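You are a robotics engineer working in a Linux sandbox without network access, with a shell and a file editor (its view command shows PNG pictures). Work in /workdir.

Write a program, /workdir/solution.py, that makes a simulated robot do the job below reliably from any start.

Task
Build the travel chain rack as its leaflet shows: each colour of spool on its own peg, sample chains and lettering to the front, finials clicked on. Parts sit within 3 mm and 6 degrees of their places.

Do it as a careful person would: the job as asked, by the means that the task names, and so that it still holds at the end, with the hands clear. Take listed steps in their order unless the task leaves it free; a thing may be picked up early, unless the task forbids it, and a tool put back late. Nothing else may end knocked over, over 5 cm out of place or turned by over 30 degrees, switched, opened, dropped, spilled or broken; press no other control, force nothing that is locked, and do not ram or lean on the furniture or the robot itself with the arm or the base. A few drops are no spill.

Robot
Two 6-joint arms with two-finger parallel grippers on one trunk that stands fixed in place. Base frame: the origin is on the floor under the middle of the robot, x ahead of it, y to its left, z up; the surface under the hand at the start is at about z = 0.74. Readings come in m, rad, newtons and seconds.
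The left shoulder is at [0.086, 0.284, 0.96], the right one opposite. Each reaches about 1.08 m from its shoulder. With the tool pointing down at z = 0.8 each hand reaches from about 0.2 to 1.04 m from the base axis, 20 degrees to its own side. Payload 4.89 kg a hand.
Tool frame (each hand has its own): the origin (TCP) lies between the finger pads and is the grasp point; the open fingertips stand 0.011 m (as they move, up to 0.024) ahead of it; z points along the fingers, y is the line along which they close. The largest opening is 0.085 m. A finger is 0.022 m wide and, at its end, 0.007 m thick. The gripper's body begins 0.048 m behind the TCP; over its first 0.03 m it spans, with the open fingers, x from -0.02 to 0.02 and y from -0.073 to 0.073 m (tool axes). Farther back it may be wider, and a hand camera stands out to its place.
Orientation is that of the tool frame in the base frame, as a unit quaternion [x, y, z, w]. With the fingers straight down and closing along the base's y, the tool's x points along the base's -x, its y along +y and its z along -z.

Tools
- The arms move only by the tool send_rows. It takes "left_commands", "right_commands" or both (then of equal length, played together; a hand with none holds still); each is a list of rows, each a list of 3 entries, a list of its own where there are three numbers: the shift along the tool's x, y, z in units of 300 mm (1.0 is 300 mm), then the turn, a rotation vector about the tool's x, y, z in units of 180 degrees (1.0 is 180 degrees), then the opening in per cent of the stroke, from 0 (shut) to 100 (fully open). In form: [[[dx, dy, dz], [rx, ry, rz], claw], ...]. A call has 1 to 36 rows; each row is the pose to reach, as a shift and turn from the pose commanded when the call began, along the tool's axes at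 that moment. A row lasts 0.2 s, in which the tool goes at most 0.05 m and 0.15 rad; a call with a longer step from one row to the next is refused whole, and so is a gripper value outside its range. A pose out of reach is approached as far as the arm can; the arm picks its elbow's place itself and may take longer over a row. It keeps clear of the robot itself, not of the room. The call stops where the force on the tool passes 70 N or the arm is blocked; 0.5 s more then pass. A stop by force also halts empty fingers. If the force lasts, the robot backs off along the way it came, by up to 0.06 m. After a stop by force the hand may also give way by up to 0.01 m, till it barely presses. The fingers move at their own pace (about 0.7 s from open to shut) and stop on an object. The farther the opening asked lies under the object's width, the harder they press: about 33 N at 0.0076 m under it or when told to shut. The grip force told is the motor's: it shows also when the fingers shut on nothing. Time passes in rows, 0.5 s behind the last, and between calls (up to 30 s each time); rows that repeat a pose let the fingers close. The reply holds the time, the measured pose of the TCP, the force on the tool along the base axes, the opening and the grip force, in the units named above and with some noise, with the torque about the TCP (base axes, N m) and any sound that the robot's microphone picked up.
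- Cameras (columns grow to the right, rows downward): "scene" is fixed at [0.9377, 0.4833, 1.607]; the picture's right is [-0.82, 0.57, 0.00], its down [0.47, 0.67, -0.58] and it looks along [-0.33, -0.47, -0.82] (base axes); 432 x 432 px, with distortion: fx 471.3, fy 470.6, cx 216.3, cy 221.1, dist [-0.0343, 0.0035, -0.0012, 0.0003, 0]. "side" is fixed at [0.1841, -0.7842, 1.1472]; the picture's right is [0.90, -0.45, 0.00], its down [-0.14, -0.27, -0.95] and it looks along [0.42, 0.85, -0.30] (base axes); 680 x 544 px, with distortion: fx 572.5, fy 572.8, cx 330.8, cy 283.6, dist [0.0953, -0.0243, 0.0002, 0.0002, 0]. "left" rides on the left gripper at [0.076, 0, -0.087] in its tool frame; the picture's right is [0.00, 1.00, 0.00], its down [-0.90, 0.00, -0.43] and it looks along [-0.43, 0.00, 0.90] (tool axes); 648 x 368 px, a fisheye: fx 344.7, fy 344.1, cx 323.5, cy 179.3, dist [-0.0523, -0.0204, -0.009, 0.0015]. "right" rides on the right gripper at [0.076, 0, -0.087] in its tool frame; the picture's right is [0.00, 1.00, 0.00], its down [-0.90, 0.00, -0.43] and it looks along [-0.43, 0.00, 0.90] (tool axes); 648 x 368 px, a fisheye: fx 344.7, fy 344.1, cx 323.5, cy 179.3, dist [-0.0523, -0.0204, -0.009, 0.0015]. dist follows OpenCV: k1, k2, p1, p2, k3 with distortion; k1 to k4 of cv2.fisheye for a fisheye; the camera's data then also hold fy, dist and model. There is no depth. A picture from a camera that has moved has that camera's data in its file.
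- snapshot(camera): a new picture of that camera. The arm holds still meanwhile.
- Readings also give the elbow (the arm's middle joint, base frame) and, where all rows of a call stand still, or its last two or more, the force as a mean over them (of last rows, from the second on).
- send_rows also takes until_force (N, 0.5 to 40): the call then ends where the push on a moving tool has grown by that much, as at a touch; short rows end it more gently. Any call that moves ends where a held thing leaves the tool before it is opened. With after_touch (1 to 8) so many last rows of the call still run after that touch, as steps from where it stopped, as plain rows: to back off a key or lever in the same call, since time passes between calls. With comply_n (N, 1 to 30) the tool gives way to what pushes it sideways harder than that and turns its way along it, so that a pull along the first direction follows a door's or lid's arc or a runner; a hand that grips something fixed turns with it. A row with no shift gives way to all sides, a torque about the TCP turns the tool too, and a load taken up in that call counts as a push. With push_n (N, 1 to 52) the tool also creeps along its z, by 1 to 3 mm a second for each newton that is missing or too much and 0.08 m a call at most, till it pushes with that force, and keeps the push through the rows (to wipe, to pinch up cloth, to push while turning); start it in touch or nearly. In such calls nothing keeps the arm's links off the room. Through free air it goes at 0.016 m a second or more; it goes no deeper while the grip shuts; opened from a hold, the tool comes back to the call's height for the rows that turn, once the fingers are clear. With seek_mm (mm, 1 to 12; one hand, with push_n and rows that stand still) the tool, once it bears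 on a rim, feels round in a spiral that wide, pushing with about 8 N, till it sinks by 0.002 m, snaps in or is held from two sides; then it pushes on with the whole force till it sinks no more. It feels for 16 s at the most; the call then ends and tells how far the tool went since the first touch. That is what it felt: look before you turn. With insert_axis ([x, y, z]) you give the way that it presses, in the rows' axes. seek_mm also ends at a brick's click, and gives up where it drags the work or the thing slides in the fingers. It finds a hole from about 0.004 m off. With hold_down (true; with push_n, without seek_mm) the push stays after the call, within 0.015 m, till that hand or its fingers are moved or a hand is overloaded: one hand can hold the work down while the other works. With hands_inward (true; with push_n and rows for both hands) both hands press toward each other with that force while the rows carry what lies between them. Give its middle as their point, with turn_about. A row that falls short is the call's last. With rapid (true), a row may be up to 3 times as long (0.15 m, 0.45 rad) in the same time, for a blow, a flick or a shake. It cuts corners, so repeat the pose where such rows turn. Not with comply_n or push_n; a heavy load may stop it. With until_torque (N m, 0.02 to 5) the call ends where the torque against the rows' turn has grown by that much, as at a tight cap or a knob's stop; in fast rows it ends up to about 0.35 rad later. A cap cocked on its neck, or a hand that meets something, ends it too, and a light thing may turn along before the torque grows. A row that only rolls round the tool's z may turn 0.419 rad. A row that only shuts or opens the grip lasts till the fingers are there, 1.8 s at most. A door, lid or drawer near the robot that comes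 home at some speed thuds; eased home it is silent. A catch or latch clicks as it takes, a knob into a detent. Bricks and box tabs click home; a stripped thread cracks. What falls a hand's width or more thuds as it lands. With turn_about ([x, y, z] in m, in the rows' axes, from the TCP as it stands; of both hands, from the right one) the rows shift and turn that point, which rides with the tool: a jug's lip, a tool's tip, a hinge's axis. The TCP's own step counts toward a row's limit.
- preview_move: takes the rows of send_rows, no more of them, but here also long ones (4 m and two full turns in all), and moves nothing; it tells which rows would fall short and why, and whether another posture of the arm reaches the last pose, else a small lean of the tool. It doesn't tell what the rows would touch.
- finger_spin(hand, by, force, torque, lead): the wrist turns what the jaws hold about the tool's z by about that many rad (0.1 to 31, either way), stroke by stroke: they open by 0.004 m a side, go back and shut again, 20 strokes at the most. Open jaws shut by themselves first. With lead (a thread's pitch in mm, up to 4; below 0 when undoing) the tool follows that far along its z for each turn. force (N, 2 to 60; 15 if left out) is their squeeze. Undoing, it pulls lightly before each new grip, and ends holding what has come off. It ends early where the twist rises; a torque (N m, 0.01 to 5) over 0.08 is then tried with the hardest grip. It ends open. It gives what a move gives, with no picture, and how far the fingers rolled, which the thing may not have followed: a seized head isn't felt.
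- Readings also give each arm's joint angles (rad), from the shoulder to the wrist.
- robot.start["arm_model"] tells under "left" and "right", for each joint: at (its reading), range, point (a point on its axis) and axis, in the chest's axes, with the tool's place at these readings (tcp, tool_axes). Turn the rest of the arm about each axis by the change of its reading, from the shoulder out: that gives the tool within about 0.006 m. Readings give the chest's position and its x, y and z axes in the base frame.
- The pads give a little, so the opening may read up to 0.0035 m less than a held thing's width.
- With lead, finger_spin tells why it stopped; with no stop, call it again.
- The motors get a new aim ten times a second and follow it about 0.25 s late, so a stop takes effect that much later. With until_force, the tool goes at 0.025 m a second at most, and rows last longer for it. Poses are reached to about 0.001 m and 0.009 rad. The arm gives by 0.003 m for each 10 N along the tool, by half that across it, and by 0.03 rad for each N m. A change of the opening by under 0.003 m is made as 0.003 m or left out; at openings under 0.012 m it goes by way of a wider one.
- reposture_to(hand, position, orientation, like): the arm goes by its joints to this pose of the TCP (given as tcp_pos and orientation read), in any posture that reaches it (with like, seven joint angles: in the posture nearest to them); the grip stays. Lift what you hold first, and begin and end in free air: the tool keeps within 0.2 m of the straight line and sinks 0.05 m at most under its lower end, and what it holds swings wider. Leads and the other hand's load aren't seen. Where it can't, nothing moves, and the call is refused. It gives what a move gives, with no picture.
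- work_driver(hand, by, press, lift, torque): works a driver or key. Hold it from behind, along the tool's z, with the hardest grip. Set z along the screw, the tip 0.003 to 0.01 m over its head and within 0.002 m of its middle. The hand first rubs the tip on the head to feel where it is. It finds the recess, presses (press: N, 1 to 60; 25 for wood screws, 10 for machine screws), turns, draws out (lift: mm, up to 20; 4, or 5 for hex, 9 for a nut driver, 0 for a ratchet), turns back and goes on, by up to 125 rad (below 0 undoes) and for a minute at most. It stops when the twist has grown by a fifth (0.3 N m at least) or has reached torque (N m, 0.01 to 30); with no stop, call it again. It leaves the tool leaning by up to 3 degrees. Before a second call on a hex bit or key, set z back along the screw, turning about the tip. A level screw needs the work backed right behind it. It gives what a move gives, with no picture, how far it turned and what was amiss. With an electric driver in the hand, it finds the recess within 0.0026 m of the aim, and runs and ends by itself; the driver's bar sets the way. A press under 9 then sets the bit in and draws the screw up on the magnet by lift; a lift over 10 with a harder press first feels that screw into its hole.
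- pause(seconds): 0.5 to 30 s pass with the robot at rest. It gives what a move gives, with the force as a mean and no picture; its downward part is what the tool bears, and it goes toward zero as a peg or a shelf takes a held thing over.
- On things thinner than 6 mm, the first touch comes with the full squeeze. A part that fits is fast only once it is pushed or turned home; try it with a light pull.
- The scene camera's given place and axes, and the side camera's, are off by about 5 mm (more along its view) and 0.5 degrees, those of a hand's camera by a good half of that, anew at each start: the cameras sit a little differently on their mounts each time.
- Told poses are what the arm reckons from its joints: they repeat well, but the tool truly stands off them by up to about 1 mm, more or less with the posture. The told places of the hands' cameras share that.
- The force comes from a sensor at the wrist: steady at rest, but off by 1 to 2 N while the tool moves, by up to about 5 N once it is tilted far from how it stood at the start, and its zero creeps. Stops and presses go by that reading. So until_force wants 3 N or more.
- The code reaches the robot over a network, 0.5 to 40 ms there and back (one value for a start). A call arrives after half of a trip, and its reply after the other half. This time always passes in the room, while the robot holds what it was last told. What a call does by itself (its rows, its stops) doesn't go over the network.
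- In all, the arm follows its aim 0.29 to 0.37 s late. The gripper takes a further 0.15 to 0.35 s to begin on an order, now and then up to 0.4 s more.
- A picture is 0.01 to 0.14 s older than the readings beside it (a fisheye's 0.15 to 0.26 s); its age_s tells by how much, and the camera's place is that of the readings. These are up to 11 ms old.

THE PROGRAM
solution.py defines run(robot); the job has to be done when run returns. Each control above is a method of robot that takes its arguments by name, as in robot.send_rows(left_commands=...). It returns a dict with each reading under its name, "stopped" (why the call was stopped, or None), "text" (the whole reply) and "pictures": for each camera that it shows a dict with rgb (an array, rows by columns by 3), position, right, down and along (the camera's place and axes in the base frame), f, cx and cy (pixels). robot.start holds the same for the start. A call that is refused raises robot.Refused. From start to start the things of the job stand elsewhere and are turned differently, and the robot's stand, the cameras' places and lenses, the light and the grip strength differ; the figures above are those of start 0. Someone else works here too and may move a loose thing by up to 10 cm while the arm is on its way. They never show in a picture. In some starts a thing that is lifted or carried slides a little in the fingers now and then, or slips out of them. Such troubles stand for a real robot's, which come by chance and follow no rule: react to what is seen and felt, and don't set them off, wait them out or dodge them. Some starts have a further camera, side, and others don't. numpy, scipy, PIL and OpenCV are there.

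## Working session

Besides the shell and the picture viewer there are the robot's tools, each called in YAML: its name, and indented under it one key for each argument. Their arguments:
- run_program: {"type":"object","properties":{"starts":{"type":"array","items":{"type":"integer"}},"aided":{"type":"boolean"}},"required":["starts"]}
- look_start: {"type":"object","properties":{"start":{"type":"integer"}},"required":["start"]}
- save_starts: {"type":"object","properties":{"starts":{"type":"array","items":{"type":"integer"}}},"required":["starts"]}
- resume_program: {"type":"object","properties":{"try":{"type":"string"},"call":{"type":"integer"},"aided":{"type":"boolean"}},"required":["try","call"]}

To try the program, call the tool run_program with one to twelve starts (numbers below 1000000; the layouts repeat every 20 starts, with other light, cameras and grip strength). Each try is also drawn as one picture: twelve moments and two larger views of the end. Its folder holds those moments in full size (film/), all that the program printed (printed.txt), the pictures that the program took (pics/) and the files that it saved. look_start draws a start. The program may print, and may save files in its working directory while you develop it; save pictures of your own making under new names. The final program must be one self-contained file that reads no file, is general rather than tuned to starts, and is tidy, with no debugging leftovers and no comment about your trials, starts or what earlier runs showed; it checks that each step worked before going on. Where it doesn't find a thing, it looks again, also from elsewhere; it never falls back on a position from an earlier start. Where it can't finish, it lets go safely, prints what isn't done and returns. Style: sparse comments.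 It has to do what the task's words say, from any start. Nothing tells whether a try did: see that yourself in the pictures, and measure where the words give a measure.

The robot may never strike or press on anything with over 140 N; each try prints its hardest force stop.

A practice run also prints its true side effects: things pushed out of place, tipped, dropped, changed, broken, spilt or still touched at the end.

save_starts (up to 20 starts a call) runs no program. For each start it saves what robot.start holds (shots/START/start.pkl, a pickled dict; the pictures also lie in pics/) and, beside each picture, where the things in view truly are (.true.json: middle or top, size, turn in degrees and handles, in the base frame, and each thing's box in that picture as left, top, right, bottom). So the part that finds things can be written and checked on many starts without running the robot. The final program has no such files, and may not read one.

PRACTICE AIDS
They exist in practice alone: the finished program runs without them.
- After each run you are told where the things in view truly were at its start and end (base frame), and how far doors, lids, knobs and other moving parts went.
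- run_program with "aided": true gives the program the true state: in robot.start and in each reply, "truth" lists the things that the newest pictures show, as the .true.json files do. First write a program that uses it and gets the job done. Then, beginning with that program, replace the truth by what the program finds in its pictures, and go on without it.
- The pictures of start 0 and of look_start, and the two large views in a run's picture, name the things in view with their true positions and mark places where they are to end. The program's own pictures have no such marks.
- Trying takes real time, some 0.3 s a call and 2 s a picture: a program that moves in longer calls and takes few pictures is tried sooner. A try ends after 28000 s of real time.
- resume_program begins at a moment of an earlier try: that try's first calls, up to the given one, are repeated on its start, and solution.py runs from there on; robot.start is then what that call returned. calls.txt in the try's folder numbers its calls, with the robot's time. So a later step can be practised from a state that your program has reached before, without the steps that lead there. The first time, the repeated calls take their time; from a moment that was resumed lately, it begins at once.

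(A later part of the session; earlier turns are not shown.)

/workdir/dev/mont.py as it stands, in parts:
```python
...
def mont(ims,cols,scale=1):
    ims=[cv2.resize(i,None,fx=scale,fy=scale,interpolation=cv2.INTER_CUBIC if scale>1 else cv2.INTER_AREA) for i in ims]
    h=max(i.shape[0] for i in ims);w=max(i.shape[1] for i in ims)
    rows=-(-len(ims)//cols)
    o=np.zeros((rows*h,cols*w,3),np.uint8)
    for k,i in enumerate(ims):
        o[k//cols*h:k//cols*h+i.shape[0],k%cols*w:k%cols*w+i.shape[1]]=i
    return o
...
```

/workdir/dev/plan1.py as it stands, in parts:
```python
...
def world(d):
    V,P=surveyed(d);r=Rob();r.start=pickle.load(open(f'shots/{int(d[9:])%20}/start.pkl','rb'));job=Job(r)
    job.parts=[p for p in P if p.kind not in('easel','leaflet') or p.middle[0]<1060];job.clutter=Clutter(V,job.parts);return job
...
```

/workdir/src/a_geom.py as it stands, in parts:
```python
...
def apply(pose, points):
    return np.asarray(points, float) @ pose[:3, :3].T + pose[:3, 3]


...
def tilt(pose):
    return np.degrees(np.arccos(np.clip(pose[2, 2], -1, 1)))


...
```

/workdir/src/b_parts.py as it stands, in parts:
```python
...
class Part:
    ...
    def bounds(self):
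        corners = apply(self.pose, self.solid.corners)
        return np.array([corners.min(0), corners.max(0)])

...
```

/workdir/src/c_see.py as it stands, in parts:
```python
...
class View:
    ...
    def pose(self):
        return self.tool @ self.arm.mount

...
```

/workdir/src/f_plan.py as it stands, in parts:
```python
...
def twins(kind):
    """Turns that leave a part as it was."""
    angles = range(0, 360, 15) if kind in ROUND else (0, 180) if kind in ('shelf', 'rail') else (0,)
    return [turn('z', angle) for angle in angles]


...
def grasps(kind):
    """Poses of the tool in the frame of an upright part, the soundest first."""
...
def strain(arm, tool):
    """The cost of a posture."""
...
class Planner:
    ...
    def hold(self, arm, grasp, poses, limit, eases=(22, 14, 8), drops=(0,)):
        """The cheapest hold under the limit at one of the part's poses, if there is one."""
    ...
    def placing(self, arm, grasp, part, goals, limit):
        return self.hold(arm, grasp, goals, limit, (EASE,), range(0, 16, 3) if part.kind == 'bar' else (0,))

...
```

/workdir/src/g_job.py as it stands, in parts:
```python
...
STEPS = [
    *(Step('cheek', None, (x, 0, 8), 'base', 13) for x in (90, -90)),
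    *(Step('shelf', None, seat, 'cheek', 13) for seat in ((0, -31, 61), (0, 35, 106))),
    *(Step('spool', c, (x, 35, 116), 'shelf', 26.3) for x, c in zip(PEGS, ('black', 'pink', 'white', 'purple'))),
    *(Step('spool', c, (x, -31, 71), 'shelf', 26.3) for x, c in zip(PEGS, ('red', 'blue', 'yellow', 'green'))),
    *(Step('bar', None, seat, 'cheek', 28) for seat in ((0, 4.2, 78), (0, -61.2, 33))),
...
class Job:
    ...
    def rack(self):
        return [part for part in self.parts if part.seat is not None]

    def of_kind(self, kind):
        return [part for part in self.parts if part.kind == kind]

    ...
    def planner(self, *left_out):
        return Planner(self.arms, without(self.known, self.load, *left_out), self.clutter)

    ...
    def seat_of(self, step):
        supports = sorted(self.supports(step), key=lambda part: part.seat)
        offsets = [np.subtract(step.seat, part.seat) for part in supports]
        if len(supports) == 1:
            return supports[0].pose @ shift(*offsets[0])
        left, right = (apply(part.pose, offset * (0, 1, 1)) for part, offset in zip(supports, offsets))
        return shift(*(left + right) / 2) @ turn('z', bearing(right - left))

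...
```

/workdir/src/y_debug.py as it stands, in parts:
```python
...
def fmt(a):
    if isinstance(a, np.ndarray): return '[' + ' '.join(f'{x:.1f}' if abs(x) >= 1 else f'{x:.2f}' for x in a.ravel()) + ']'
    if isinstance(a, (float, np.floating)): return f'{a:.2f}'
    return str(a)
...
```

```bash
cd /workdir && cat src/d_find.py
```

```text
# ---------------------------------------------------------------- finding things
# Hues are log red, log blue and log brightness against the table's.

WOOD = (0.22, -0.18, 0.0), (0.12, 0.12, 0.5)
LOOKS = {
    'base': ((0.29, -0.29, 0.0), (0.12, 0.1, 0.5)), 'shelf': WOOD, 'rail': WOOD,
    'cheek': ((0.18, -0.11, -0.05), (0.09, 0.09, 0.5)),
    'bar': ((0.5, 0.26, -0.8), (0.18, 0.13, 0.5)),
    'sign': ((0.25, 0.03, 0.0), (0.12, 0.08, 0.5)),
    'finial': ((0.35, -0.75, -0.7), (0.2, 0.35, 0.6)),
    'stand': ((0.35, -0.22, -0.7), (0.14, 0.12, 0.35)),
    'easel': ((0.1, 0.04, 0.1), (0.06, 0.07, 0.4)),
    'table': ((0.01, -0.005, -0.2), (0.035, 0.035, 0.3)),
    'mat': ((0.17, -0.12, -0.15), (0.035, 0.03, 0.3)),
}
PAINTS = {
    'green': (-0.49, -0.33, -0.32), 'white': (0.06, 0.06, 0.36), 'red': (0.88, 0.02, -0.31),
    'black': (0.07, 0.08, -0.61), 'purple': (0.39, 0.62, -0.12), 'blue': (-0.19, 0.51, -0.19),
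    'yellow': (0.1, -0.59, 0.05), 'pink': (0.26, 0.19, 0.24),
}
ROUND = ('spool', 'finial')
# kind, count and the merit from which a find is sure
STOCK = (('base', 1, 0.5), ('stand', 1, 0.5), ('easel', 1, 0.4), ('bar', 2, 0.5), ('shelf', 2, 0.5), ('rail', 1, 0.5),
         ('spool', 8, 0.55), ('finial', 2, 0.7))
FALLS = {
    'spool': [('y', 90)], 'finial': [('y', 90)], 'cheek': [('y', 90), ('y', -90)], 'bar': [('x', 90), ('x', 180)],
    'shelf': [('x', 90), ('x', 120)], 'rail': [('x', 90), ('x', 180)], 'sign': [('x', 90)],
}


def likeness(hues, kind):
    if kind == 'spool':
        return np.ones(hues.shape[:-1], np.float32)
    middle, spread = np.float32(LOOKS[kind])
    return 1 / (1 + ((((hues - middle) / spread) ** 2).sum(-1) / 3) ** 3)


class Chart:
    """A grid over a piece of the table, onto which views are laid."""
    CELL = 2.0

    def __init__(self, low=(230, -680), high=(1230, 680)):
        self.low = np.array(low, float)
        self.shape = tuple(4 * cv2.getOptimalDFTSize(int(n)) for n in (high - self.low) / self.CELL / 4)

    def lay(self, view, height, image):
        """The image as it would lie at this height, and how well the view sees each cell."""
        coarse = grid(*[np.arange(1.5, n, 4) for n in self.shape]) * self.CELL + self.low
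        points = np.c_[coarse, np.full(len(coarse), height)].reshape(self.shape[0] // 4, -1, 3)
        sight = view.eye - points
        fine = np.dstack([view.project(points), 1e5 * np.maximum(sight[..., 2], 0) / norm(sight) ** 3])
        u, v, weight = cv2.split(cv2.resize(np.float32(fine), self.shape[::-1]))
        return cv2.remap(image, u, v, cv2.INTER_LINEAR), weight * cv2.remap(view.clear, u, v, cv2.INTER_NEAREST)

    def edges(self, views, height, kind):
        """Edges beside the kind's colour, as complex numbers with twice their direction."""
        total, seen = np.zeros(self.shape, np.complex64), np.full(self.shape, 0.1, np.float32)
        for view in views:
            hue, weight = self.lay(view, height, view.hue)
            slope = sum(part * cv2.Sobel(hue, -1, *order) for part, order in ((1 / 8, (0, 1)), (1j / 8, (1, 0))))
            doubled = (slope ** 2).sum(-1)
            beside = cv2.dilate(likeness(hue, kind), np.ones((5, 5)))
            total += weight * beside * doubled / (np.abs(doubled) + 0.05 ** 2)
            seen += weight
        return total / seen

    def spots(self, views, kind, rest, count):
        """The likeliest poses of a part that lies on the table as rest tells."""
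        solid = SOLIDS[kind]
        rows = solid.outline(apply(inv(rest), (1, 2, 9000)))
        points, tangents = apply(rest, rows[:, 0]), rows[:, 1] @ rest[:3, :3].T
        flat = (np.abs(tangents[:, 2]) < 0.8) & (rows[:, 2] @ rest[2, :3] > -0.05)
        points, tangents = points[flat], tangents[flat]
        spectrum = fft.fft2(self.edges(views, TABLE + np.median(points[:, 2]), kind))
        size = norm(points[:, :2]).max()
        yaws = [0] if kind in ROUND and tilt(rest) < 1 else np.linspace(0, 360, 2 * int(size / 2 + 6), False)
        best, best_yaw = np.full(self.shape, -1.0), np.zeros(self.shape)
        for yaw in yaws:
            cells = np.rint(apply(turn('z', yaw), points)[:, :2] / self.CELL).astype(int) % self.shape
            stamp = np.zeros(self.shape, np.complex64)
            np.add.at(stamp, tuple(cells.T), -(apply(turn('z', yaw), tangents) @ (1, 1j, 0)) ** 2 / len(cells))
            score = fft.ifft2(spectrum * fft.fft2(stamp).conj()).real
            best_yaw[score > best], best = yaw, np.maximum(best, score)
        peaks = np.argwhere((best == ndimage.maximum_filter(best, 7)) & (best > 0.1))
        peaks = peaks[np.argsort(-best[tuple(peaks.T)])[:count]]
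        return [shift(*(self.low + cell * self.CELL), TABLE) @ turn('z', best_yaw[tuple(cell)]) @ rest for cell in peaks]


class Clutter:
    """Things that are not of the kit, as the space where no view sees through to the ground."""
    CELL = 6.0

    def __init__(self, views, parts):
        self.bounds = np.array([(300, -640, TABLE + 3), (1060, 720, TABLE + 240)])
        axes = [np.arange(a, b, self.CELL) for a, b in self.bounds.T]
        points = grid(*axes)
        votes = np.zeros(len(points))
        for view in views:
            ground = np.float32(np.maximum(likeness(view.hue, 'table'), likeness(view.hue, 'mat')) > 0.5)
            ground = cv2.morphologyEx(cv2.medianBlur(ground, 5), cv2.MORPH_OPEN, np.ones((7, 7)))
            verdict = view.clear * view.beside(parts) * (1 - 100 * ground)
            left = votes >= 0
            votes[left] += ndimage.map_coordinates(verdict, view.project(points[left])[:, ::-1].T, order=0)
        votes = votes.reshape([*map(len, axes)])
        # things need a foot, and what lies before the table's edge is the floor
        feet = ndimage.binary_opening((votes[..., :2] >= 3).any(2), np.ones((2, 2)))
        table = np.cumsum(votes[..., 0] < 0, axis=0) > 3
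        filled = (votes >= 3) & ndimage.binary_dilation(feet & table, iterations=3)[..., None]
        filled[..., 0] = feet
        self.filled = filled  #D
        filled = np.maximum.accumulate(filled[..., ::-1], axis=2)[..., ::-1]
        self.field = self.CELL * (ndimage.distance_transform_edt(~filled) - ndimage.distance_transform_edt(filled) - 0.5)

    def distance(self, points):
        return ndimage.map_coordinates(self.field, (points - self.bounds[0]).T / self.CELL, order=1, mode='nearest')


def settle(parts, views, slack, others):
    """Fits things that stand on a level support, in place; gives the agreement."""
    first = parts[0]
    carrier = shift(*first.middle) @ turn('z', bearing(first.pose[:, 0 if abs(first.pose[2, 0]) < 0.7 else 1]))
    spin = 0 if first.kind in ROUND and tilt(first.pose) < 20 else np.degrees(slack / first.solid.radius)
    move, share = fit(parts, views, carrier, (slack, slack, 0, 0, 0, min(spin, 12)), others)
    for part in parts:
        part.pose = move @ part.pose
    return share


def overlaps(part, others):
    core = apply(part.pose, part.solid.core)
    return any((other.distance(core) < 0).mean() > 0.04 for other in others)


def hues_at(points, views, others):
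    return np.concatenate([view.hues(points, others) for view in views])


def paint_misfits(part, views, others):
    """How unlike each paint the ends of a spool look."""
    ends = np.concatenate([ring(12) * 8.5 + (0, 0, z) for z in (-1, 44)])
    hues = hues_at(apply(part.pose, ends), views, [part, *others])
    if not len(hues):
        return np.full(len(PAINTS), 0.3)
    return np.percentile(norm((hues[:, None] - list(PAINTS.values())) * (1, 1, 0.4)), 65, axis=0)


def resembles(part, views, others):
    """From 0 to 1: whether the part has its colour and, if small, stands on plain ground."""
    others = without(others, part)
    if part.kind == 'spool':
        misfits = paint_misfits(part, views, others)
        misfit = misfits[list(PAINTS).index(part.colour)] if part.colour else misfits.min()
        share = np.clip(2 - (2 * misfit - misfits.min()) / 0.35, 0, 1)
    else:
        hues = hues_at(apply(part.pose, part.solid.core), views, others)
        share = min(1, 2 * likeness(hues, part.kind).mean()) if len(hues) else 0.0
    if part.kind in ROUND:
        around = hues_at(ring(16) * (part.solid.radius + 3) + (*part.middle[:2], TABLE), views, [part, *others])
        if len(around):
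            share *= min(1, 1.4 * (norm((around - np.median(around, 0)) * (1, 1, 0.7)) < 0.3).mean())
    return share


def rests(kind):
    """The poses in which a part can lie on the table, upright first."""
    solid = SOLIDS[kind]
    turns = [turn(axis, angle) for axis, angle in FALLS.get(kind, ())]
    return [np.eye(4)] + [shift(*-apply(t, solid.middle)[:2], -apply(t, solid.skin)[:, 2].min()) @ t for t in turns]


def find(sample, count, views, known, chart, lying=(np.eye(4),), riders=()):
    """Up to count parts like the sample, best first, each in a list with what rides on it."""
    found = []
    for rest in lying:
        for pose in chart.spots(views, sample.kind, rest, 2 * count + 8):
            for flip in (0, 180) if riders else (0,):
                about = shift(*sample.solid.middle)
                part = sample.at(pose @ about @ turn('z', flip) @ inv(about))
                group = [part] + [Part(rider, part.pose @ seat) for rider, seat in riders]
                if not overlaps(part, known) and resembles(part, views, known + group) > 0.3:
                    share = settle(group, views, 20 if part.kind == 'easel' else 5, known)
                    seen = len({t.view for t in traces([part], views, 1, known)})
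                    share *= resembles(part, views, known + group) * min(1, (seen + 2) / (min(len(views), 3) + 2))
                    found.append((share, group))
    kept = []
    for share, group in sorted(found, key=lambda f: -f[0]):
        if share > 0.4 and len(kept) < count and not overlaps(group[0], sum(kept, [])):
            group[0].merit = share
            kept.append(group)
    DBG.append([(round(float(s), 2), g in kept, g[0]) for s, g in sorted(found, key=lambda f: -f[0]) if g in kept or not overlaps(g[0], sum(kept, []))])  #D
    return kept


def front_evidence(part, views, others):
    """Above zero where the part's front is where its pose has it, below zero where it is opposite."""
    others, votes = without(others, part), 0.0
    for view in views:
        def seen(*axes):
            points = apply(part.pose, grid(*axes))
            hues = view.hues(points, others)
            return hues if len(hues) > 0.45 * len(points) else None

        eye = apply(inv(part.pose), view.eye) - part.solid.middle
        side, square = np.sign(eye[1]), abs(eye[1]) / norm(eye)
        weight = (square > 0.25) * square * (350 / norm(eye)) ** 2
        if part.kind == 'base':
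            wood, slot = (seen((-90, 90), s * np.arange(18, 31, 3), [21]) for s in (-1, 1))
            if wood is not None and slot is not None:
                votes += np.median(wood[:, 2]) - np.median(slot[:, 2])
        elif part.kind == 'bar':
            gaps, chains = (seen(np.arange(x, 71, 20), [side * 8], np.arange(18, 43, 3)) for x in (-60, -70))
            if gaps is not None and chains is not None:
                DBG.append((side, weight, gaps[:, :2].mean() - chains[:, :2].mean()))  #D
                votes -= side * weight * np.clip((gaps[:, :2].mean() - chains[:, :2].mean()) / 0.025 - 1, -1, 1)
        elif part.kind == 'sign':
            face = seen(np.arange(-36, 37, 1.5), [side * 2.5], np.arange(16, 41, 3))
            if face is not None:
                votes -= side * weight * np.clip(np.ptp(np.percentile(face[:, 2], (5, 95))) / 0.1 - 2.4, -1, 1)
    return votes


def face(part, views, others):
    """Turns a part's pose round if its front is seen on the other side."""
    if not part.front_known:
        evidence = front_evidence(part, views, others)
        log('front', part.name, evidence)  #D
        part.front_known = abs(evidence) > 0.2
        if evidence < 0:
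            part.pose = part.pose @ turn('z', 180)


def take_stock(arms, views):
    """Calibrates the cameras and finds the whole kit."""
    own = [(arm, [view for view in views if view.arm is arm]) for arm in arms]
    for arm, seen in own:
        calibrate_roughly(arm, seen)
    parts = []
    for kind, count, _ in STOCK:
        chart = Chart()
        if kind == 'easel' and parts:
            chart = Chart(parts[0].middle[:2] - 420, parts[0].middle[:2] + 420)
        if kind == 'finial':
            for arm, seen in own:
                calibrate(arm, seen, parts)
        for first, *riders in find(Part(kind), count, views, parts, chart, riders=RIDERS.get(kind, ())):
            parts += [first, *riders]
            for rider in riders:
                rider.carrier = first
    spools = [part for part in parts if part.kind == 'spool']
    misfits = np.reshape([paint_misfits(spool, views, parts) for spool in spools], (-1, len(PAINTS)))
    for k, paint in zip(*linear_sum_assignment(misfits)):
        spools[k].colour = list(PAINTS)[paint]
    for part in parts:
        if part.kind not in ('easel', 'leaflet'):
            settle([part], views, 2, parts)
            face(part, views, parts)
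    return parts
```

```bash
cd /workdir && cat src/e_arm.py src/y_debug.py; cat dev/env.py dev/plan1.py dev/det9.py dev/show.py dev/ed.py
```

```text
# ---------------------------------------------------------------- arms

def tool_down(at, yaw=0.0, lean=0.0):
    """A tool pose whose camera looks toward yaw; lean swings the fingers that way."""
    return shift(*at) @ turn('z', yaw) @ turn('y', 180 - lean)


class Arm:
    LINKS, WRIST, SIDESTEP, LENGTH = (425.0, 392.0), 100.0, 134.0, 242.0
    REACH, GIRTH, STROKE = 803.0, 58.0, 85.3

    def __init__(self, robot, side):
        self.robot, self.side = robot, side
        self.outward = 1 if side == 'left' else -1
        self.mount, self.cast, self.sounds = MOUNT, None, []
        self.root = 1000 * (np.array(robot.start['chest position']) + (0.06, 0.42 * self.outward, 0))
        self.read(robot.start)
        self.opening, self.commanded = self.width, self.pose

    def read(self, reply):
        def told(name):
            return np.array(reply[f'{self.side}_{name}'], float)
        self.pose = frame(Rotation.from_quat(told('orientation')).as_matrix(), 1000 * told('tcp_pos'))
        self.width = round(1000 * float(told('gripper_width')), 1)
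        self.force = told('mean force' if f'{self.side}_mean force' in reply else 'wrist_force')
        self.reply = reply
        if reply.get('heard'):
            self.sounds.append(str(reply['heard']))

    def plane(self, wrist):
        """The way out along the arm and the way across it."""
        flat = (wrist - self.root)[:2]
        angle = np.arctan2(flat[1], flat[0]) + self.outward * np.arcsin(min(1, self.SIDESTEP / norm(flat)))
        return np.array([np.cos(angle), np.sin(angle), 0]), np.array([-np.sin(angle), np.cos(angle), 0])

    def stance(self, tool):
        """Wrist centre, finger direction and roll: straight lines in these stay within the joints' ranges."""
        z = tool[:3, 2]
        wrist = tool[:3, 3] - self.LENGTH * z
        ahead = unit(np.cross(z, self.plane(wrist)[1]))
        return np.r_[wrist, z, np.arctan2(-tool[:3, 0] @ np.cross(z, ahead), -tool[:3, 0] @ ahead)]

    def tool_at(self, stance):
        z = unit(stance[3:6])
        ahead = unit(np.cross(z, self.plane(stance[:3])[1]))
        x = -np.cos(stance[6]) * ahead - np.sin(stance[6]) * np.cross(z, ahead)
        return frame(np.array([x, np.cross(z, x), z]).T, stance[:3] + self.LENGTH * z)

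    def joints(self, tool):
        """The wrist centre, the joint before it, the forearm's end and the elbow."""
        stance = self.stance(tool)
        across = self.plane(stance[:3])[1]
        knuckle = stance[:3] - self.WRIST * unit(np.cross(stance[3:6], across))
        span = knuckle + self.outward * self.SIDESTEP * across - self.root
        along = (self.LINKS[0] ** 2 - self.LINKS[1] ** 2 + span @ span) / (2 * norm(span))
        rise = np.sqrt(max(self.LINKS[0] ** 2 - along ** 2, 0))
        return stance[:3], knuckle, self.root + span, self.root + along * unit(span) + rise * np.cross(unit(span), across)

    def stretch(self, tool):
        return norm(self.joints(tool)[2] - self.root)

    def drawn_in(self, tool):
        """The pose, brought toward the shoulder as far as the arm's reach asks."""
        for _ in range(6):
            excess = self.stretch(tool) - self.REACH
            if excess > 0:
                tool = shift(*(-excess * unit((self.stance(tool)[:3] - self.root) * (1, 1, 0)))) @ tool
        return tool

    def spine(self, tool):
        """Points along the middle of the wrist and the forearm."""
        joints = self.joints(tool)
        return np.concatenate([np.linspace(a, b, 8) for a, b in zip(joints, joints[1:])])

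    def between(self, a, b, step=45.0, swing=8.0):
        start, end = self.stance(a), self.stance(b)
        count = 1
        while True:
            poses = [self.tool_at(start + (end - start) * k / count) for k in range(count + 1)]
            excess = np.max([np.divide(apart(p, q), (step, swing)) for p, q in zip(poses, poses[1:])])
            if excess <= 1:
                return poses[1:]
            count = int(np.ceil(count * excess))

    def send(self, poses, **options):
        """Plays the poses as rows; tells whether all of them ran."""
        claw = float(np.clip(self.opening / self.STROKE * 100, 0, 100))
        for first in range(0, len(poses), 36):
            batch = poses[first:first + 36]
            steps = [untwist(inv(self.commanded) @ pose) for pose in batch]
            rows = [[(s[:3] / 300).tolist(), (s[3:] / np.pi).tolist(), claw] for s in steps]
            self.read(self.robot.send_rows(**{f'{self.side}_commands': rows}, **options))
            log_move(self, batch, options)  #D
            # the commanded pose is not told: it is reckoned, and drawn toward the measured one
            if self.reply['stopped'] or max(np.divide(apart(batch[-1], self.pose), (8, 3))) > 1:
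                self.commanded = self.pose
                return False
            self.commanded = batch[-1] @ twist(0.3 * untwist(inv(batch[-1]) @ self.pose))
        return True

    def go(self, *stops, step=45.0, rest=0, **options):
        stops = [self.pose, *stops]
        poses = [pose for a, b in zip(stops, stops[1:]) for pose in self.between(a, b, step)]
        return self.send(poses + stops[-1:] * rest, **options)

    def grip(self, opening):
        self.opening = opening
        self.send([self.commanded])

    def look(self):
        """A picture; the arm has to have been at rest for a moment, since pictures come late."""
        reply = self.robot.snapshot(camera=self.side)
        log_view(self, reply)  #D
        return View(reply['pictures'][self.side], self)


DBG = []
DEG = np.array([1, 1, 1, 57.3, 57.3, 57.3])
LOG = dict(text=[], views=[], calls=0, clock=0)
def fmt(a):
    if isinstance(a, np.ndarray): return '[' + ' '.join(f'{x:.1f}' if abs(x) >= 1 else f'{x:.2f}' for x in a.ravel()) + ']'
    if isinstance(a, (float, np.floating)): return f'{a:.2f}'
    return str(a)
def log(*a):
    LOG['text'].append(f"{LOG['clock']:.0f}s v{len(LOG['views'])-1} " + ' '.join(map(fmt, a)))
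def log_move(arm, batch, options):
    r = arm.reply; LOG['calls'] += 1; LOG['clock'] = r.get('clock', 0)
    extra = {k: str(v).replace('the force on the tool changed by as much as was asked; the commanded pose now lies on the row\'s line, as far along as the tool got', 'touch')[:150] for k, v in r.items() if not k.startswith(('left', 'right', 'chest', 'stopped in')) and k not in ('text', 'pictures', 'clock', 'truth', 'taken') and v}
    log('   move', LOG['calls'], arm.side[0], len(batch), arm.pose[:3, 3], 'err', (arm.pose - batch[-1])[:3, 3], 'F', arm.force, 'w', arm.width, options or '', extra or '')
def log_view(arm, reply):
    LOG['calls'] += 1
    pic = dict(reply['pictures'][arm.side]); pic['rgb'] = cv2.imencode('.png', np.asarray(pic['rgb']))[1]
    truth = reply.get('truth')
    LOG['views'].append(dict(tag='', pic=pic, pose=arm.pose, width=arm.width, side=arm.side, cal=(arm.mount, 0, arm.cast), truth=truth, call=LOG['calls']))
def log_parts(parts):
    if LOG['views']: LOG['views'][-1]['parts'] = [(p.kind, p.pose, p.colour, p.seat) for p in parts if p.kind in SOLIDS]
def log_stock(parts):
    log('stock', ' '.join(f'{p.kind[:3]} {p.merit:.2f}' for p in parts if p.merit)); log_parts(parts)
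def describe(holds):
    out = [f'cost {plan_cost(holds):.2f}']
    for h in holds:
        t = h.pose @ h.grasp.tool
        if h is not holds[-1]: out.append(h.arm.side + ' ' + fmt(apply(h.grasp.tool, (0, 0, tip_reach(h.grasp.width) - 11))))
        out.append(f"(c{h.cost:.1f} lean {180-tilt(t):.0f} open {h.opening:.0f} drop {h.drop} roll {np.degrees(h.arm.stance(t)[6]):.0f} str {h.arm.stretch(t):.0f})")
    return ' '.join(out)
def test_survey(robot):
    job = Job(robot); job.survey(); log_parts(job.parts)
TEST = None
_run = run
def run(robot):
    import pickle, time
    t0 = time.time()
    try:
        (TEST or _run)(robot)
    finally:
        log('real', time.time() - t0, 'cpu', time.process_time())
        open('log.txt', 'w').write('\n'.join(LOG['text']) + '\n')
        pickle.dump(LOG['views'], open('log.pkl', 'wb'))
import glob,sys,pickle,json,time,os
sys.path.insert(0,'/workdir/dev')
from mont import mont
for f in sorted(glob.glob('/workdir/src/[a-y]*.py')):
    exec(compile(open(f).read(),f,'exec'))
np.set_printoptions(precision=2,suppress=True,linewidth=170)
class FakeArm:
    def __init__(s,side): s.mount=MOUNT.copy(); s.side=side; s.level=0.
def draw(view,parts,sc=2,others=()):
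    im=cv2.resize(view.rgb[...,::-1],None,fx=sc,fy=sc,interpolation=cv2.INTER_CUBIC)
    for part in parts:
        t=Trace(view,part,3,without(others,part))
        if not t.count: continue
        m,w=t.misses(1.5)
        for p,mm,ww in zip(t.pixels,m,w):
            q=(p+.5)*sc-.5
            cv2.circle(im,(int(q[0]*16),int(q[1]*16)),16 if sc>1 else 8,(0,255,0) if abs(mm)<.8 and ww>.5 else (0,0,255),-1,cv2.LINE_AA,4)
    return cv2.rotate(im,cv2.ROTATE_180)
KIND={'travel':'base','stepped':'cheek','peg':'shelf','velvet':'bar','grooved':'rail'}
def truth_parts(things):
    out=[]
    for t in things:
        w=t['name'].split()[0];k=KIND.get(w,'spool')
        p=Part(k,shift(t['centre'][0]*1e3,t['centre'][1]*1e3,t['foot_top_z'][0]*1e3)@turn('z',t['yaw']))
        if k=='spool': p.colour=w
        out.append(p)
    return out
def load(path):
    log=pickle.load(open(path,'rb'));arms={s:FakeArm(s) for s in('left','right')};V=[]
    for l in log:
        a=arms[l['side']];a.width=l['width'];a.pose=l['pose'];v=View(l['pic'],a);v.log=l;v.rgb=np.ascontiguousarray(l['pic']['rgb']);V.append(v)
    return V,arms
def truth_of(s): return truth_parts(json.load(open(f'/workdir/shots/{s%20}/pics/000_scene.true.json'))['things'])
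SURV={int(f.split('start')[1].split('/')[0]):f for f in sorted(glob.glob('/workdir/runs/00[678]_*/log.pkl'))}
def cached(s):
    V,arms=load(SURV[s]);A,K=pickle.load(open(f'/workdir/v/k{s}.pkl','rb'))
    for k,a in arms.items(): a.mount,a.level,a.cast=A[k]
    return V,arms,[Part(*k) for k in K]
def crop(v,p,r=30,sc=2):
    q=v.project(p);im=cv2.getRectSubPix(v.rgb[...,::-1].copy(),(2*r,2*r),(float(q[0]),float(q[1])))
    return cv2.resize(cv2.rotate(im,cv2.ROTATE_180),None,fx=sc,fy=sc,interpolation=cv2.INTER_CUBIC)
def run_views(d):
    out=[]
    for l in pickle.load(open(glob.glob(f'/workdir/runs/{d}/log.pkl')[-1],'rb')):
        a=FakeArm(l['side']);a.mount,a.level,a.cast=l['cal'];a.width=l['width'];a.pose=l['pose']
        pic=dict(l['pic']);pic['rgb']=cv2.imdecode(pic['rgb'],1);v=View(pic,a);v.rgb=pic['rgb'];v.log=l
        v.parts=[]
        for k,p,c,s in l.get('parts',[]): q=Part(k,p,None,c);q.seat=None if s is None else tuple(s);v.parts.append(q)
        out.append(v)
    return out
def surveyed(d):
    V=run_views(d);n=13 if int(d[:3])>10 else 11;P=[v.parts for v in V if v.parts][0];f=f'/workdir/v/cal{d}.pkl'
    cal=pickle.load(open(f,'rb')) if os.path.exists(f) else {}
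    for side in ('left','right'):
        a=FakeArm(side);S=[v for v in V[:n] if v.arm.side==side]
        for v in S: v.arm=a
        if side not in cal: calibrate_roughly(a,S);calibrate(a,S,P);cal[side]=a.mount,a.cast
        a.mount,a.cast=cal[side]
    pickle.dump(cal,open(f,'wb'));return V[:n],P
from env import *
# dry planning of the whole job from recorded surveys
class Rob: pass
def world(d):
    V,P=surveyed(d);r=Rob();r.start=pickle.load(open(f'shots/{int(d[9:])%20}/start.pkl','rb'));job=Job(r)
    job.parts=[p for p in P if p.kind not in('easel','leaflet') or p.middle[0]<1060];job.clutter=Clutter(V,job.parts);return job
if __name__=='__main__':
  for d in sys.argv[1:]:
    job=world(d);t0=time.time()
    for _ in range(25):
        steps=job.steps_left()
        if not steps: break
        steps = [step for step in steps if step.kind == steps[0].kind in ('cheek', 'finial')] or steps[:1]
        t,p,step=job.choose(steps)
        if t[-1].arm is not job.arm: job.arms.reverse()
        if len(sys.argv)==2 or not step or p.seat or len(t)>2 or plan_cost(t)>(3.2 if p.kind in('bar','finial') else 2): print(d[9:],p.name,p.seat,step and step.seat,describe(t),flush=True)
        p.pose,p.seat=t[-1].pose,step and step.seat
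        if step:p.pose=job.seat_of(step)
    print(d[9:],'time',round(time.time()-t0))
from env import *
for d in sys.argv[1:]:
    V=run_views(d)[:13];A={s:FakeArm(s) for s in('left','right')};old=[v.parts for v in V if v.parts][0]
    for v in V: v.arm=A[v.arm.side]
    t0=time.time();P=take_stock(A.values(),V);T=truth_of(int(d[9:]))
    bad=[t.name for t in T if not any(p.name==t.name and norm(p.middle-t.middle)<3 and (t.kind not in('bar','base') or p.pose[:3,0]@t.pose[:3,0]>.99) for p in P)]
    print(d,round(time.time()-t0),bad,[(p.kind[0],round(min(norm(p.middle-q.middle) for q in old))) for p in P if p.kind in('finial','easel')],[float(s) for s,_,p in DBG[-1][:4]],[l.split()[-1] for l in LOG['text'][-4:]],flush=True)
from env import *
# run-dir cols scale idx...   (negative scale: no overlay)
V=run_views(sys.argv[1]);ims=[];sc=float(sys.argv[3])
for i in map(int,sys.argv[4:]):
    v=V[i];im=draw(v,v.parts if sc>0 else [],abs(sc),v.parts);cv2.putText(im,str(i),(5,15),0,.5,(0,255,255),1);ims.append(im)
cv2.imwrite('/workdir/v/a.png',mont(ims,int(sys.argv[2])))
def sub(path, *pairs):
    p='/workdir/src/'+path; s=open(p).read()
    for a,b in zip(pairs[::2],pairs[1::2]):
        if isinstance(a,tuple):
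            i=s.index(a[0]); j=s.index(a[1],i) if a[1] else len(s); s=s[:i]+b+s[j:]
        else:
            assert s.count(a)==1,(s.count(a),a); s=s.replace(a,b)
    open(p,'w').write(s)
```

```bash
cd /workdir && export OMP_NUM_THREADS=1 && sed -i 's/for s,_,p in DBG\[-1\]\[:4\]/for s,_,p in [x for x in DBG if isinstance(x,list)][-1][:4]/' dev/det9.py && (python dev/det9.py 011_start40 011_start44 011_start55 011_start58 > v/det9.txt 2>&1 &) ; cat > dev/p55.py <<'E'
from plan1 import *
job=world('011_start55')
for step in STEPS[:-3]:
    p=[p for p in job.of_kind(step.kind) if p.colour==step.colour and p.seat is None][0]
    p.pose=job.seat_of(step);p.seat=step.seat
print(job.rack[0].pose)
for p in job.parts: 
    if p.seat is None: print(p.name,p.middle)
for f in job.of_kind('finial'):
  for step in STEPS[-3:-1]:
    print(f.middle,job.seat_of(step)[:3,3])
    pl=job.planner(f)
    goals=[job.seat_of(step)@t for t in twins('finial')]
    starts=[f.pose@t for t in twins('finial')]
    for g in grasps('finial'):
        for arm in job.arms:
            a=pl.hold(arm,g,starts,99);b=pl.placing(arm,g,f,goals,99)
            if a or b: print('  ',arm.side,round(g.cost,2),round(180-tilt(g.tool)),fmt(g.tool[:3,3]),a and round(a.cost,2),b and round(b.cost,2), fmt(min(strain(arm,p@g.tool) for p in starts)))
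E
python dev/p55.py
```

```text
[[  -0.06    1.      0.    798.58]
 [  -1.     -0.06   -0.   -100.3 ]
 [  -0.     -0.      1.    740.  ]
 [   0.      0.      0.      1.  ]]
stand [820.27 127.94 749.5 ]
sign [734.43 125.49 775.  ]
easel [1034.44  -30.46  742.  ]
leaflet [1034.99  -30.43  872.85]
finial [887.9  235.13 751.  ]
finial [743.79 261.28 751.  ]
[887.9  235.13 751.  ] [869.63 -14.23 945.  ]
   left 0.22 0 [-0.00 0.00 27.3] 21.38 None 0.00
   left 0.28 0 [-0.00 0.00 29.6] 21.41 None 0.00
   left 0.35 0 [-0.00 0.00 31.1] 21.43 None 0.00
   left 0.77 10 [2.3 0.00 27.1] 11.62 None 0.04
   left 0.77 10 [-2.3 0.00 27.1] 11.7 None 0.00
   right 0.77 10 [-2.3 0.00 27.1] None 1.46 inf
   left 0.83 10 [2.3 0.00 29.4] 9.29 None 0.04
   left 0.83 10 [-2.3 0.00 29.4] 9.43 None 0.00
   right 0.83 10 [-2.3 0.00 29.4] None 0.9 inf
   left 0.86 10 [2.3 0.00 30.9] 9.3 None 0.04
   left 0.86 10 [-2.3 0.00 30.9] 9.44 None 0.00
   left 1.24 20 [4.6 0.00 26.5] 16.83 None 0.05
   left 1.24 20 [-4.6 0.00 26.5] 16.87 None 0.00
   left 1.3 20 [4.6 0.00 28.8] 16.85 1.07 0.05
   right 1.3 20 [4.6 0.00 28.8] None 0.92 inf
   left 1.3 20 [-4.6 0.00 28.8] 16.88 0.78 0.00
   right 1.3 20 [-4.6 0.00 28.8] None 0.66 inf
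   left 1.35 20 [4.6 0.00 30.3] 16.85 0.76 0.05
   right 1.35 20 [4.6 0.00 30.3] None 0.6 inf
   left 1.35 20 [-4.6 0.00 30.3] 16.89 0.47 0.00
   right 1.35 20 [-4.6 0.00 30.3] None 0.34 inf
   left 1.79 30 [6.7 0.00 27.8] 12.13 1.13 0.05
   right 1.79 30 [6.7 0.00 27.8] None 1.1 inf
   left 1.79 30 [-6.7 0.00 27.8] 12.11 0.94 0.00
   right 1.79 30 [-6.7 0.00 27.8] None 0.94 inf
   left 1.83 30 [6.7 0.00 29.3] 12.15 0.72 0.05
   right 1.83 30 [6.7 0.00 29.3] None 0.69 inf
   left 1.83 30 [-6.7 0.00 29.3] 12.14 0.53 0.00
   right 1.83 30 [-6.7 0.00 29.3] None 0.53 inf
   left 2.7 45 [-17.7 0.00 25.7] 30.68 1.14 0.00
   right 2.7 45 [-17.7 0.00 25.7] None 1.14 0.34
   left 2.7 45 [17.7 0.00 25.7] 6.44 1.28 0.06
   right 2.7 45 [17.7 0.00 25.7] None 1.25 0.64
   left 2.73 45 [-17.7 0.00 27.2] 30.62 0.66 0.00
   right 2.73 45 [-17.7 0.00 27.2] None 0.66 0.34
   left 2.73 45 [17.7 0.00 27.2] 6.26 0.81 0.06
   right 2.73 45 [17.7 0.00 27.2] None 0.78 0.64
[887.9  235.13 751.  ] [ 859.32 -193.93  945.  ]
   left 0.22 0 [-0.00 0.00 27.3] 21.38 None 0.00
   right 0.22 0 [-0.00 0.00 27.3] None 0.71 inf
   left 0.28 0 [-0.00 0.00 29.6] 21.41 None 0.00
   right 0.28 0 [-0.00 0.00 29.6] None 0.39 inf
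   left 0.35 0 [-0.00 0.00 31.1] 21.43 None 0.00
   right 0.35 0 [-0.00 0.00 31.1] None 0.3 inf
   left 0.77 10 [2.3 0.00 27.1] 11.62 None 0.04
   right 0.77 10 [2.3 0.00 27.1] None 1.07 inf
   left 0.77 10 [-2.3 0.00 27.1] 11.7 None 0.00
   right 0.77 10 [-2.3 0.00 27.1] None 0.94 inf
   left 0.83 10 [2.3 0.00 29.4] 9.29 None 0.04
   right 0.83 10 [2.3 0.00 29.4] None 0.5 inf
   left 0.83 10 [-2.3 0.00 29.4] 9.43 None 0.00
   right 0.83 10 [-2.3 0.00 29.4] None 0.37 inf
   left 0.86 10 [2.3 0.00 30.9] 9.3 None 0.04
   right 0.86 10 [2.3 0.00 30.9] None 0.29 inf
   left 0.86 10 [-2.3 0.00 30.9] 9.44 None 0.00
   right 0.86 10 [-2.3 0.00 30.9] None 0.16 inf
   left 1.24 20 [4.6 0.00 26.5] 16.83 None 0.05
   left 1.24 20 [-4.6 0.00 26.5] 16.87 None 0.00
   left 1.3 20 [4.6 0.00 28.8] 16.85 None 0.05
   right 1.3 20 [4.6 0.00 28.8] None 0.76 inf
   left 1.3 20 [-4.6 0.00 28.8] 16.88 None 0.00
   right 1.3 20 [-4.6 0.00 28.8] None 0.66 inf
   left 1.35 20 [4.6 0.00 30.3] 16.85 None 0.05
   right 1.35 20 [4.6 0.00 30.3] None 0.44 inf
   left 1.35 20 [-4.6 0.00 30.3] 16.89 None 0.00
   right 1.35 20 [-4.6 0.00 30.3] None 0.34 inf
   left 1.79 30 [6.7 0.00 27.8] 12.13 None 0.05
   right 1.79 30 [6.7 0.00 27.8] None 1.03 inf
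   left 1.79 30 [-6.7 0.00 27.8] 12.11 None 0.00
   right 1.79 30 [-6.7 0.00 27.8] None 0.94 inf
   left 1.83 30 [6.7 0.00 29.3] 12.15 None 0.05
   right 1.83 30 [6.7 0.00 29.3] None 0.61 inf
   left 1.83 30 [-6.7 0.00 29.3] 12.14 None 0.00
   right 1.83 30 [-6.7 0.00 29.3] None 0.53 inf
   left 2.7 45 [-17.7 0.00 25.7] 30.68 1.14 0.00
   right 2.7 45 [-17.7 0.00 25.7] None 1.14 0.34
   left 2.7 45 [17.7 0.00 25.7] 6.44 1.42 0.06
   right 2.7 45 [17.7 0.00 25.7] None 1.21 0.64
   left 2.73 45 [-17.7 0.00 27.2] 30.62 0.66 0.00
   right 2.73 45 [-17.7 0.00 27.2] None 0.66 0.34
   left 2.73 45 [17.7 0.00 27.2] 6.26 0.95 0.06
   right 2.73 45 [17.7 0.00 27.2] None 0.74 0.64
[743.79 261.28 751.  ] [869.63 -14.23 945.  ]
   left 0.22 0 [-0.00 0.00 27.3] 32.26 None 0.00
   left 0.28 0 [-0.00 0.00 29.6] 32.26 None 0.00
   left 0.35 0 [-0.00 0.00 31.1] 32.26 None 0.00
   left 0.77 10 [2.3 0.00 27.1] 8.5 None 0.00
   left 0.77 10 [-2.3 0.00 27.1] 8.22 None 0.00
   right 0.77 10 [-2.3 0.00 27.1] None 1.46 inf
   left 0.83 10 [2.3 0.00 29.4] 8.5 None 0.00
   left 0.83 10 [-2.3 0.00 29.4] 8.22 None 0.00
   right 0.83 10 [-2.3 0.00 29.4] None 0.9 inf
   left 0.86 10 [2.3 0.00 30.9] 8.5 None 0.00
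   left 0.86 10 [-2.3 0.00 30.9] 8.22 None 0.00
   left 1.24 20 [4.6 0.00 26.5] 8.66 None 0.00
   right 1.24 20 [4.6 0.00 26.5] 5.26 None 0.48
   left 1.24 20 [-4.6 0.00 26.5] 7.92 None 0.00
   right 1.24 20 [-4.6 0.00 26.5] 0.94 None 0.18
   left 1.3 20 [4.6 0.00 28.8] 8.66 1.07 0.00
   right 1.3 20 [4.6 0.00 28.8] 5.26 0.92 0.48
   left 1.3 20 [-4.6 0.00 28.8] 7.92 0.78 0.00
   right 1.3 20 [-4.6 0.00 28.8] 0.94 0.66 0.19
   left 1.35 20 [4.6 0.00 30.3] 8.66 0.76 0.00
   right 1.35 20 [4.6 0.00 30.3] 5.26 0.6 0.48
   left 1.35 20 [-4.6 0.00 30.3] 7.92 0.47 0.00
   right 1.35 20 [-4.6 0.00 30.3] 0.94 0.34 0.19
   left 1.79 30 [6.7 0.00 27.8] 7.62 1.13 0.00
   right 1.79 30 [6.7 0.00 27.8] 2.0 1.1 0.21
   left 1.79 30 [-6.7 0.00 27.8] 7.54 0.94 0.00
   right 1.79 30 [-6.7 0.00 27.8] 0.59 0.94 0.00
   left 1.83 30 [6.7 0.00 29.3] 7.62 0.72 0.00
   right 1.83 30 [6.7 0.00 29.3] 2.0 0.69 0.21
   left 1.83 30 [-6.7 0.00 29.3] 7.54 0.53 0.00
   right 1.83 30 [-6.7 0.00 29.3] 0.59 0.53 0.00
   left 2.7 45 [-17.7 0.00 25.7] 1.68 1.14 0.00
   right 2.7 45 [-17.7 0.00 25.7] 1.13 1.14 0.00
   left 2.7 45 [17.7 0.00 25.7] 1.75 1.28 0.01
   right 2.7 45 [17.7 0.00 25.7] 1.11 1.25 0.17
   left 2.73 45 [-17.7 0.00 27.2] 1.65 0.66 0.00
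   right 2.73 45 [-17.7 0.00 27.2] 0.73 0.66 0.00
   left 2.73 45 [17.7 0.00 27.2] 1.72 0.81 0.01
   right 2.73 45 [17.7 0.00 27.2] 0.81 0.78 0.17
[743.79 261.28 751.  ] [ 859.32 -193.93  945.  ]
   left 0.22 0 [-0.00 0.00 27.3] 32.26 None 0.00
   right 0.22 0 [-0.00 0.00 27.3] None 0.71 inf
   left 0.28 0 [-0.00 0.00 29.6] 32.26 None 0.00
   right 0.28 0 [-0.00 0.00 29.6] None 0.39 inf
   left 0.35 0 [-0.00 0.00 31.1] 32.26 None 0.00
   right 0.35 0 [-0.00 0.00 31.1] None 0.3 inf
   left 0.77 10 [2.3 0.00 27.1] 8.5 None 0.00
   right 0.77 10 [2.3 0.00 27.1] None 1.07 inf
   left 0.77 10 [-2.3 0.00 27.1] 8.22 None 0.00
   right 0.77 10 [-2.3 0.00 27.1] None 0.94 inf
   left 0.83 10 [2.3 0.00 29.4] 8.5 None 0.00
   right 0.83 10 [2.3 0.00 29.4] None 0.5 inf
   left 0.83 10 [-2.3 0.00 29.4] 8.22 None 0.00
   right 0.83 10 [-2.3 0.00 29.4] None 0.37 inf
   left 0.86 10 [2.3 0.00 30.9] 8.5 None 0.00
   right 0.86 10 [2.3 0.00 30.9] None 0.29 inf
   left 0.86 10 [-2.3 0.00 30.9] 8.22 None 0.00
   right 0.86 10 [-2.3 0.00 30.9] None 0.16 inf
   left 1.24 20 [4.6 0.00 26.5] 8.66 None 0.00
   right 1.24 20 [4.6 0.00 26.5] 5.26 None 0.48
   left 1.24 20 [-4.6 0.00 26.5] 7.92 None 0.00
   right 1.24 20 [-4.6 0.00 26.5] 0.94 None 0.18
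   left 1.3 20 [4.6 0.00 28.8] 8.66 None 0.00
   right 1.3 20 [4.6 0.00 28.8] 5.26 0.76 0.48
   left 1.3 20 [-4.6 0.00 28.8] 7.92 None 0.00
   right 1.3 20 [-4.6 0.00 28.8] 0.94 0.66 0.19
   left 1.35 20 [4.6 0.00 30.3] 8.66 None 0.00
   right 1.35 20 [4.6 0.00 30.3] 5.26 0.44 0.48
   left 1.35 20 [-4.6 0.00 30.3] 7.92 None 0.00
   right 1.35 20 [-4.6 0.00 30.3] 0.94 0.34 0.19
   left 1.79 30 [6.7 0.00 27.8] 7.62 None 0.00
   right 1.79 30 [6.7 0.00 27.8] 2.0 1.03 0.21
   left 1.79 30 [-6.7 0.00 27.8] 7.54 None 0.00
   right 1.79 30 [-6.7 0.00 27.8] 0.59 0.94 0.00
   left 1.83 30 [6.7 0.00 29.3] 7.62 None 0.00
   right 1.83 30 [6.7 0.00 29.3] 2.0 0.61 0.21
   left 1.83 30 [-6.7 0.00 29.3] 7.54 None 0.00
   right 1.83 30 [-6.7 0.00 29.3] 0.59 0.53 0.00
   left 2.7 45 [-17.7 0.00 25.7] 1.68 1.14 0.00
   right 2.7 45 [-17.7 0.00 25.7] 1.13 1.14 0.00
   left 2.7 45 [17.7 0.00 25.7] 1.75 1.42 0.01
   right 2.7 45 [17.7 0.00 25.7] 1.11 1.21 0.17
   left 2.73 45 [-17.7 0.00 27.2] 1.65 0.66 0.00
   right 2.73 45 [-17.7 0.00 27.2] 0.73 0.66 0.00
   left 2.73 45 [17.7 0.00 27.2] 1.72 0.95 0.01
   right 2.73 45 [17.7 0.00 27.2] 0.81 0.74 0.17
```

```bash
cd /workdir && export OMP_NUM_THREADS=1 && cat > dev/clut.py <<'E'
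from plan1 import *
ims=[]
for d in sys.argv[1:]:
    job=world(d);c=job.clutter
    h=(c.filled*np.arange(1,c.filled.shape[2]+1)).max(2)
    im=cv2.applyColorMap((h*6).astype(np.uint8),cv2.COLORMAP_JET);im[h==0]=255
    im=cv2.resize(im,None,fx=4,fy=4,interpolation=cv2.INTER_NEAREST)
    for p in job.parts:
        q=((apply(p.pose,p.solid.corners)-c.bounds[0])[:,:2]/6*4+2)[:,::-1]
        cv2.polylines(im,[cv2.convexHull(q.astype(np.int32))],True,(0,0,0),1)
    ims.append(np.ascontiguousarray(im[::-1,::-1]))
cv2.imwrite('v/c.png',mont(ims,1 if len(ims)<3 else 2))
E
python dev/clut.py 011_start55; python dev/show.py 011_start55 2 -1 0 1 2 3 4 5; cat v/det9.txt
```

```text
011_start40 64 [] [('e', 0), ('f', 0), ('f', 0)] [1.0, 0.98, 0.63, 0.53] ['9.40', '0.73', '-0.51', '-0.55']
```

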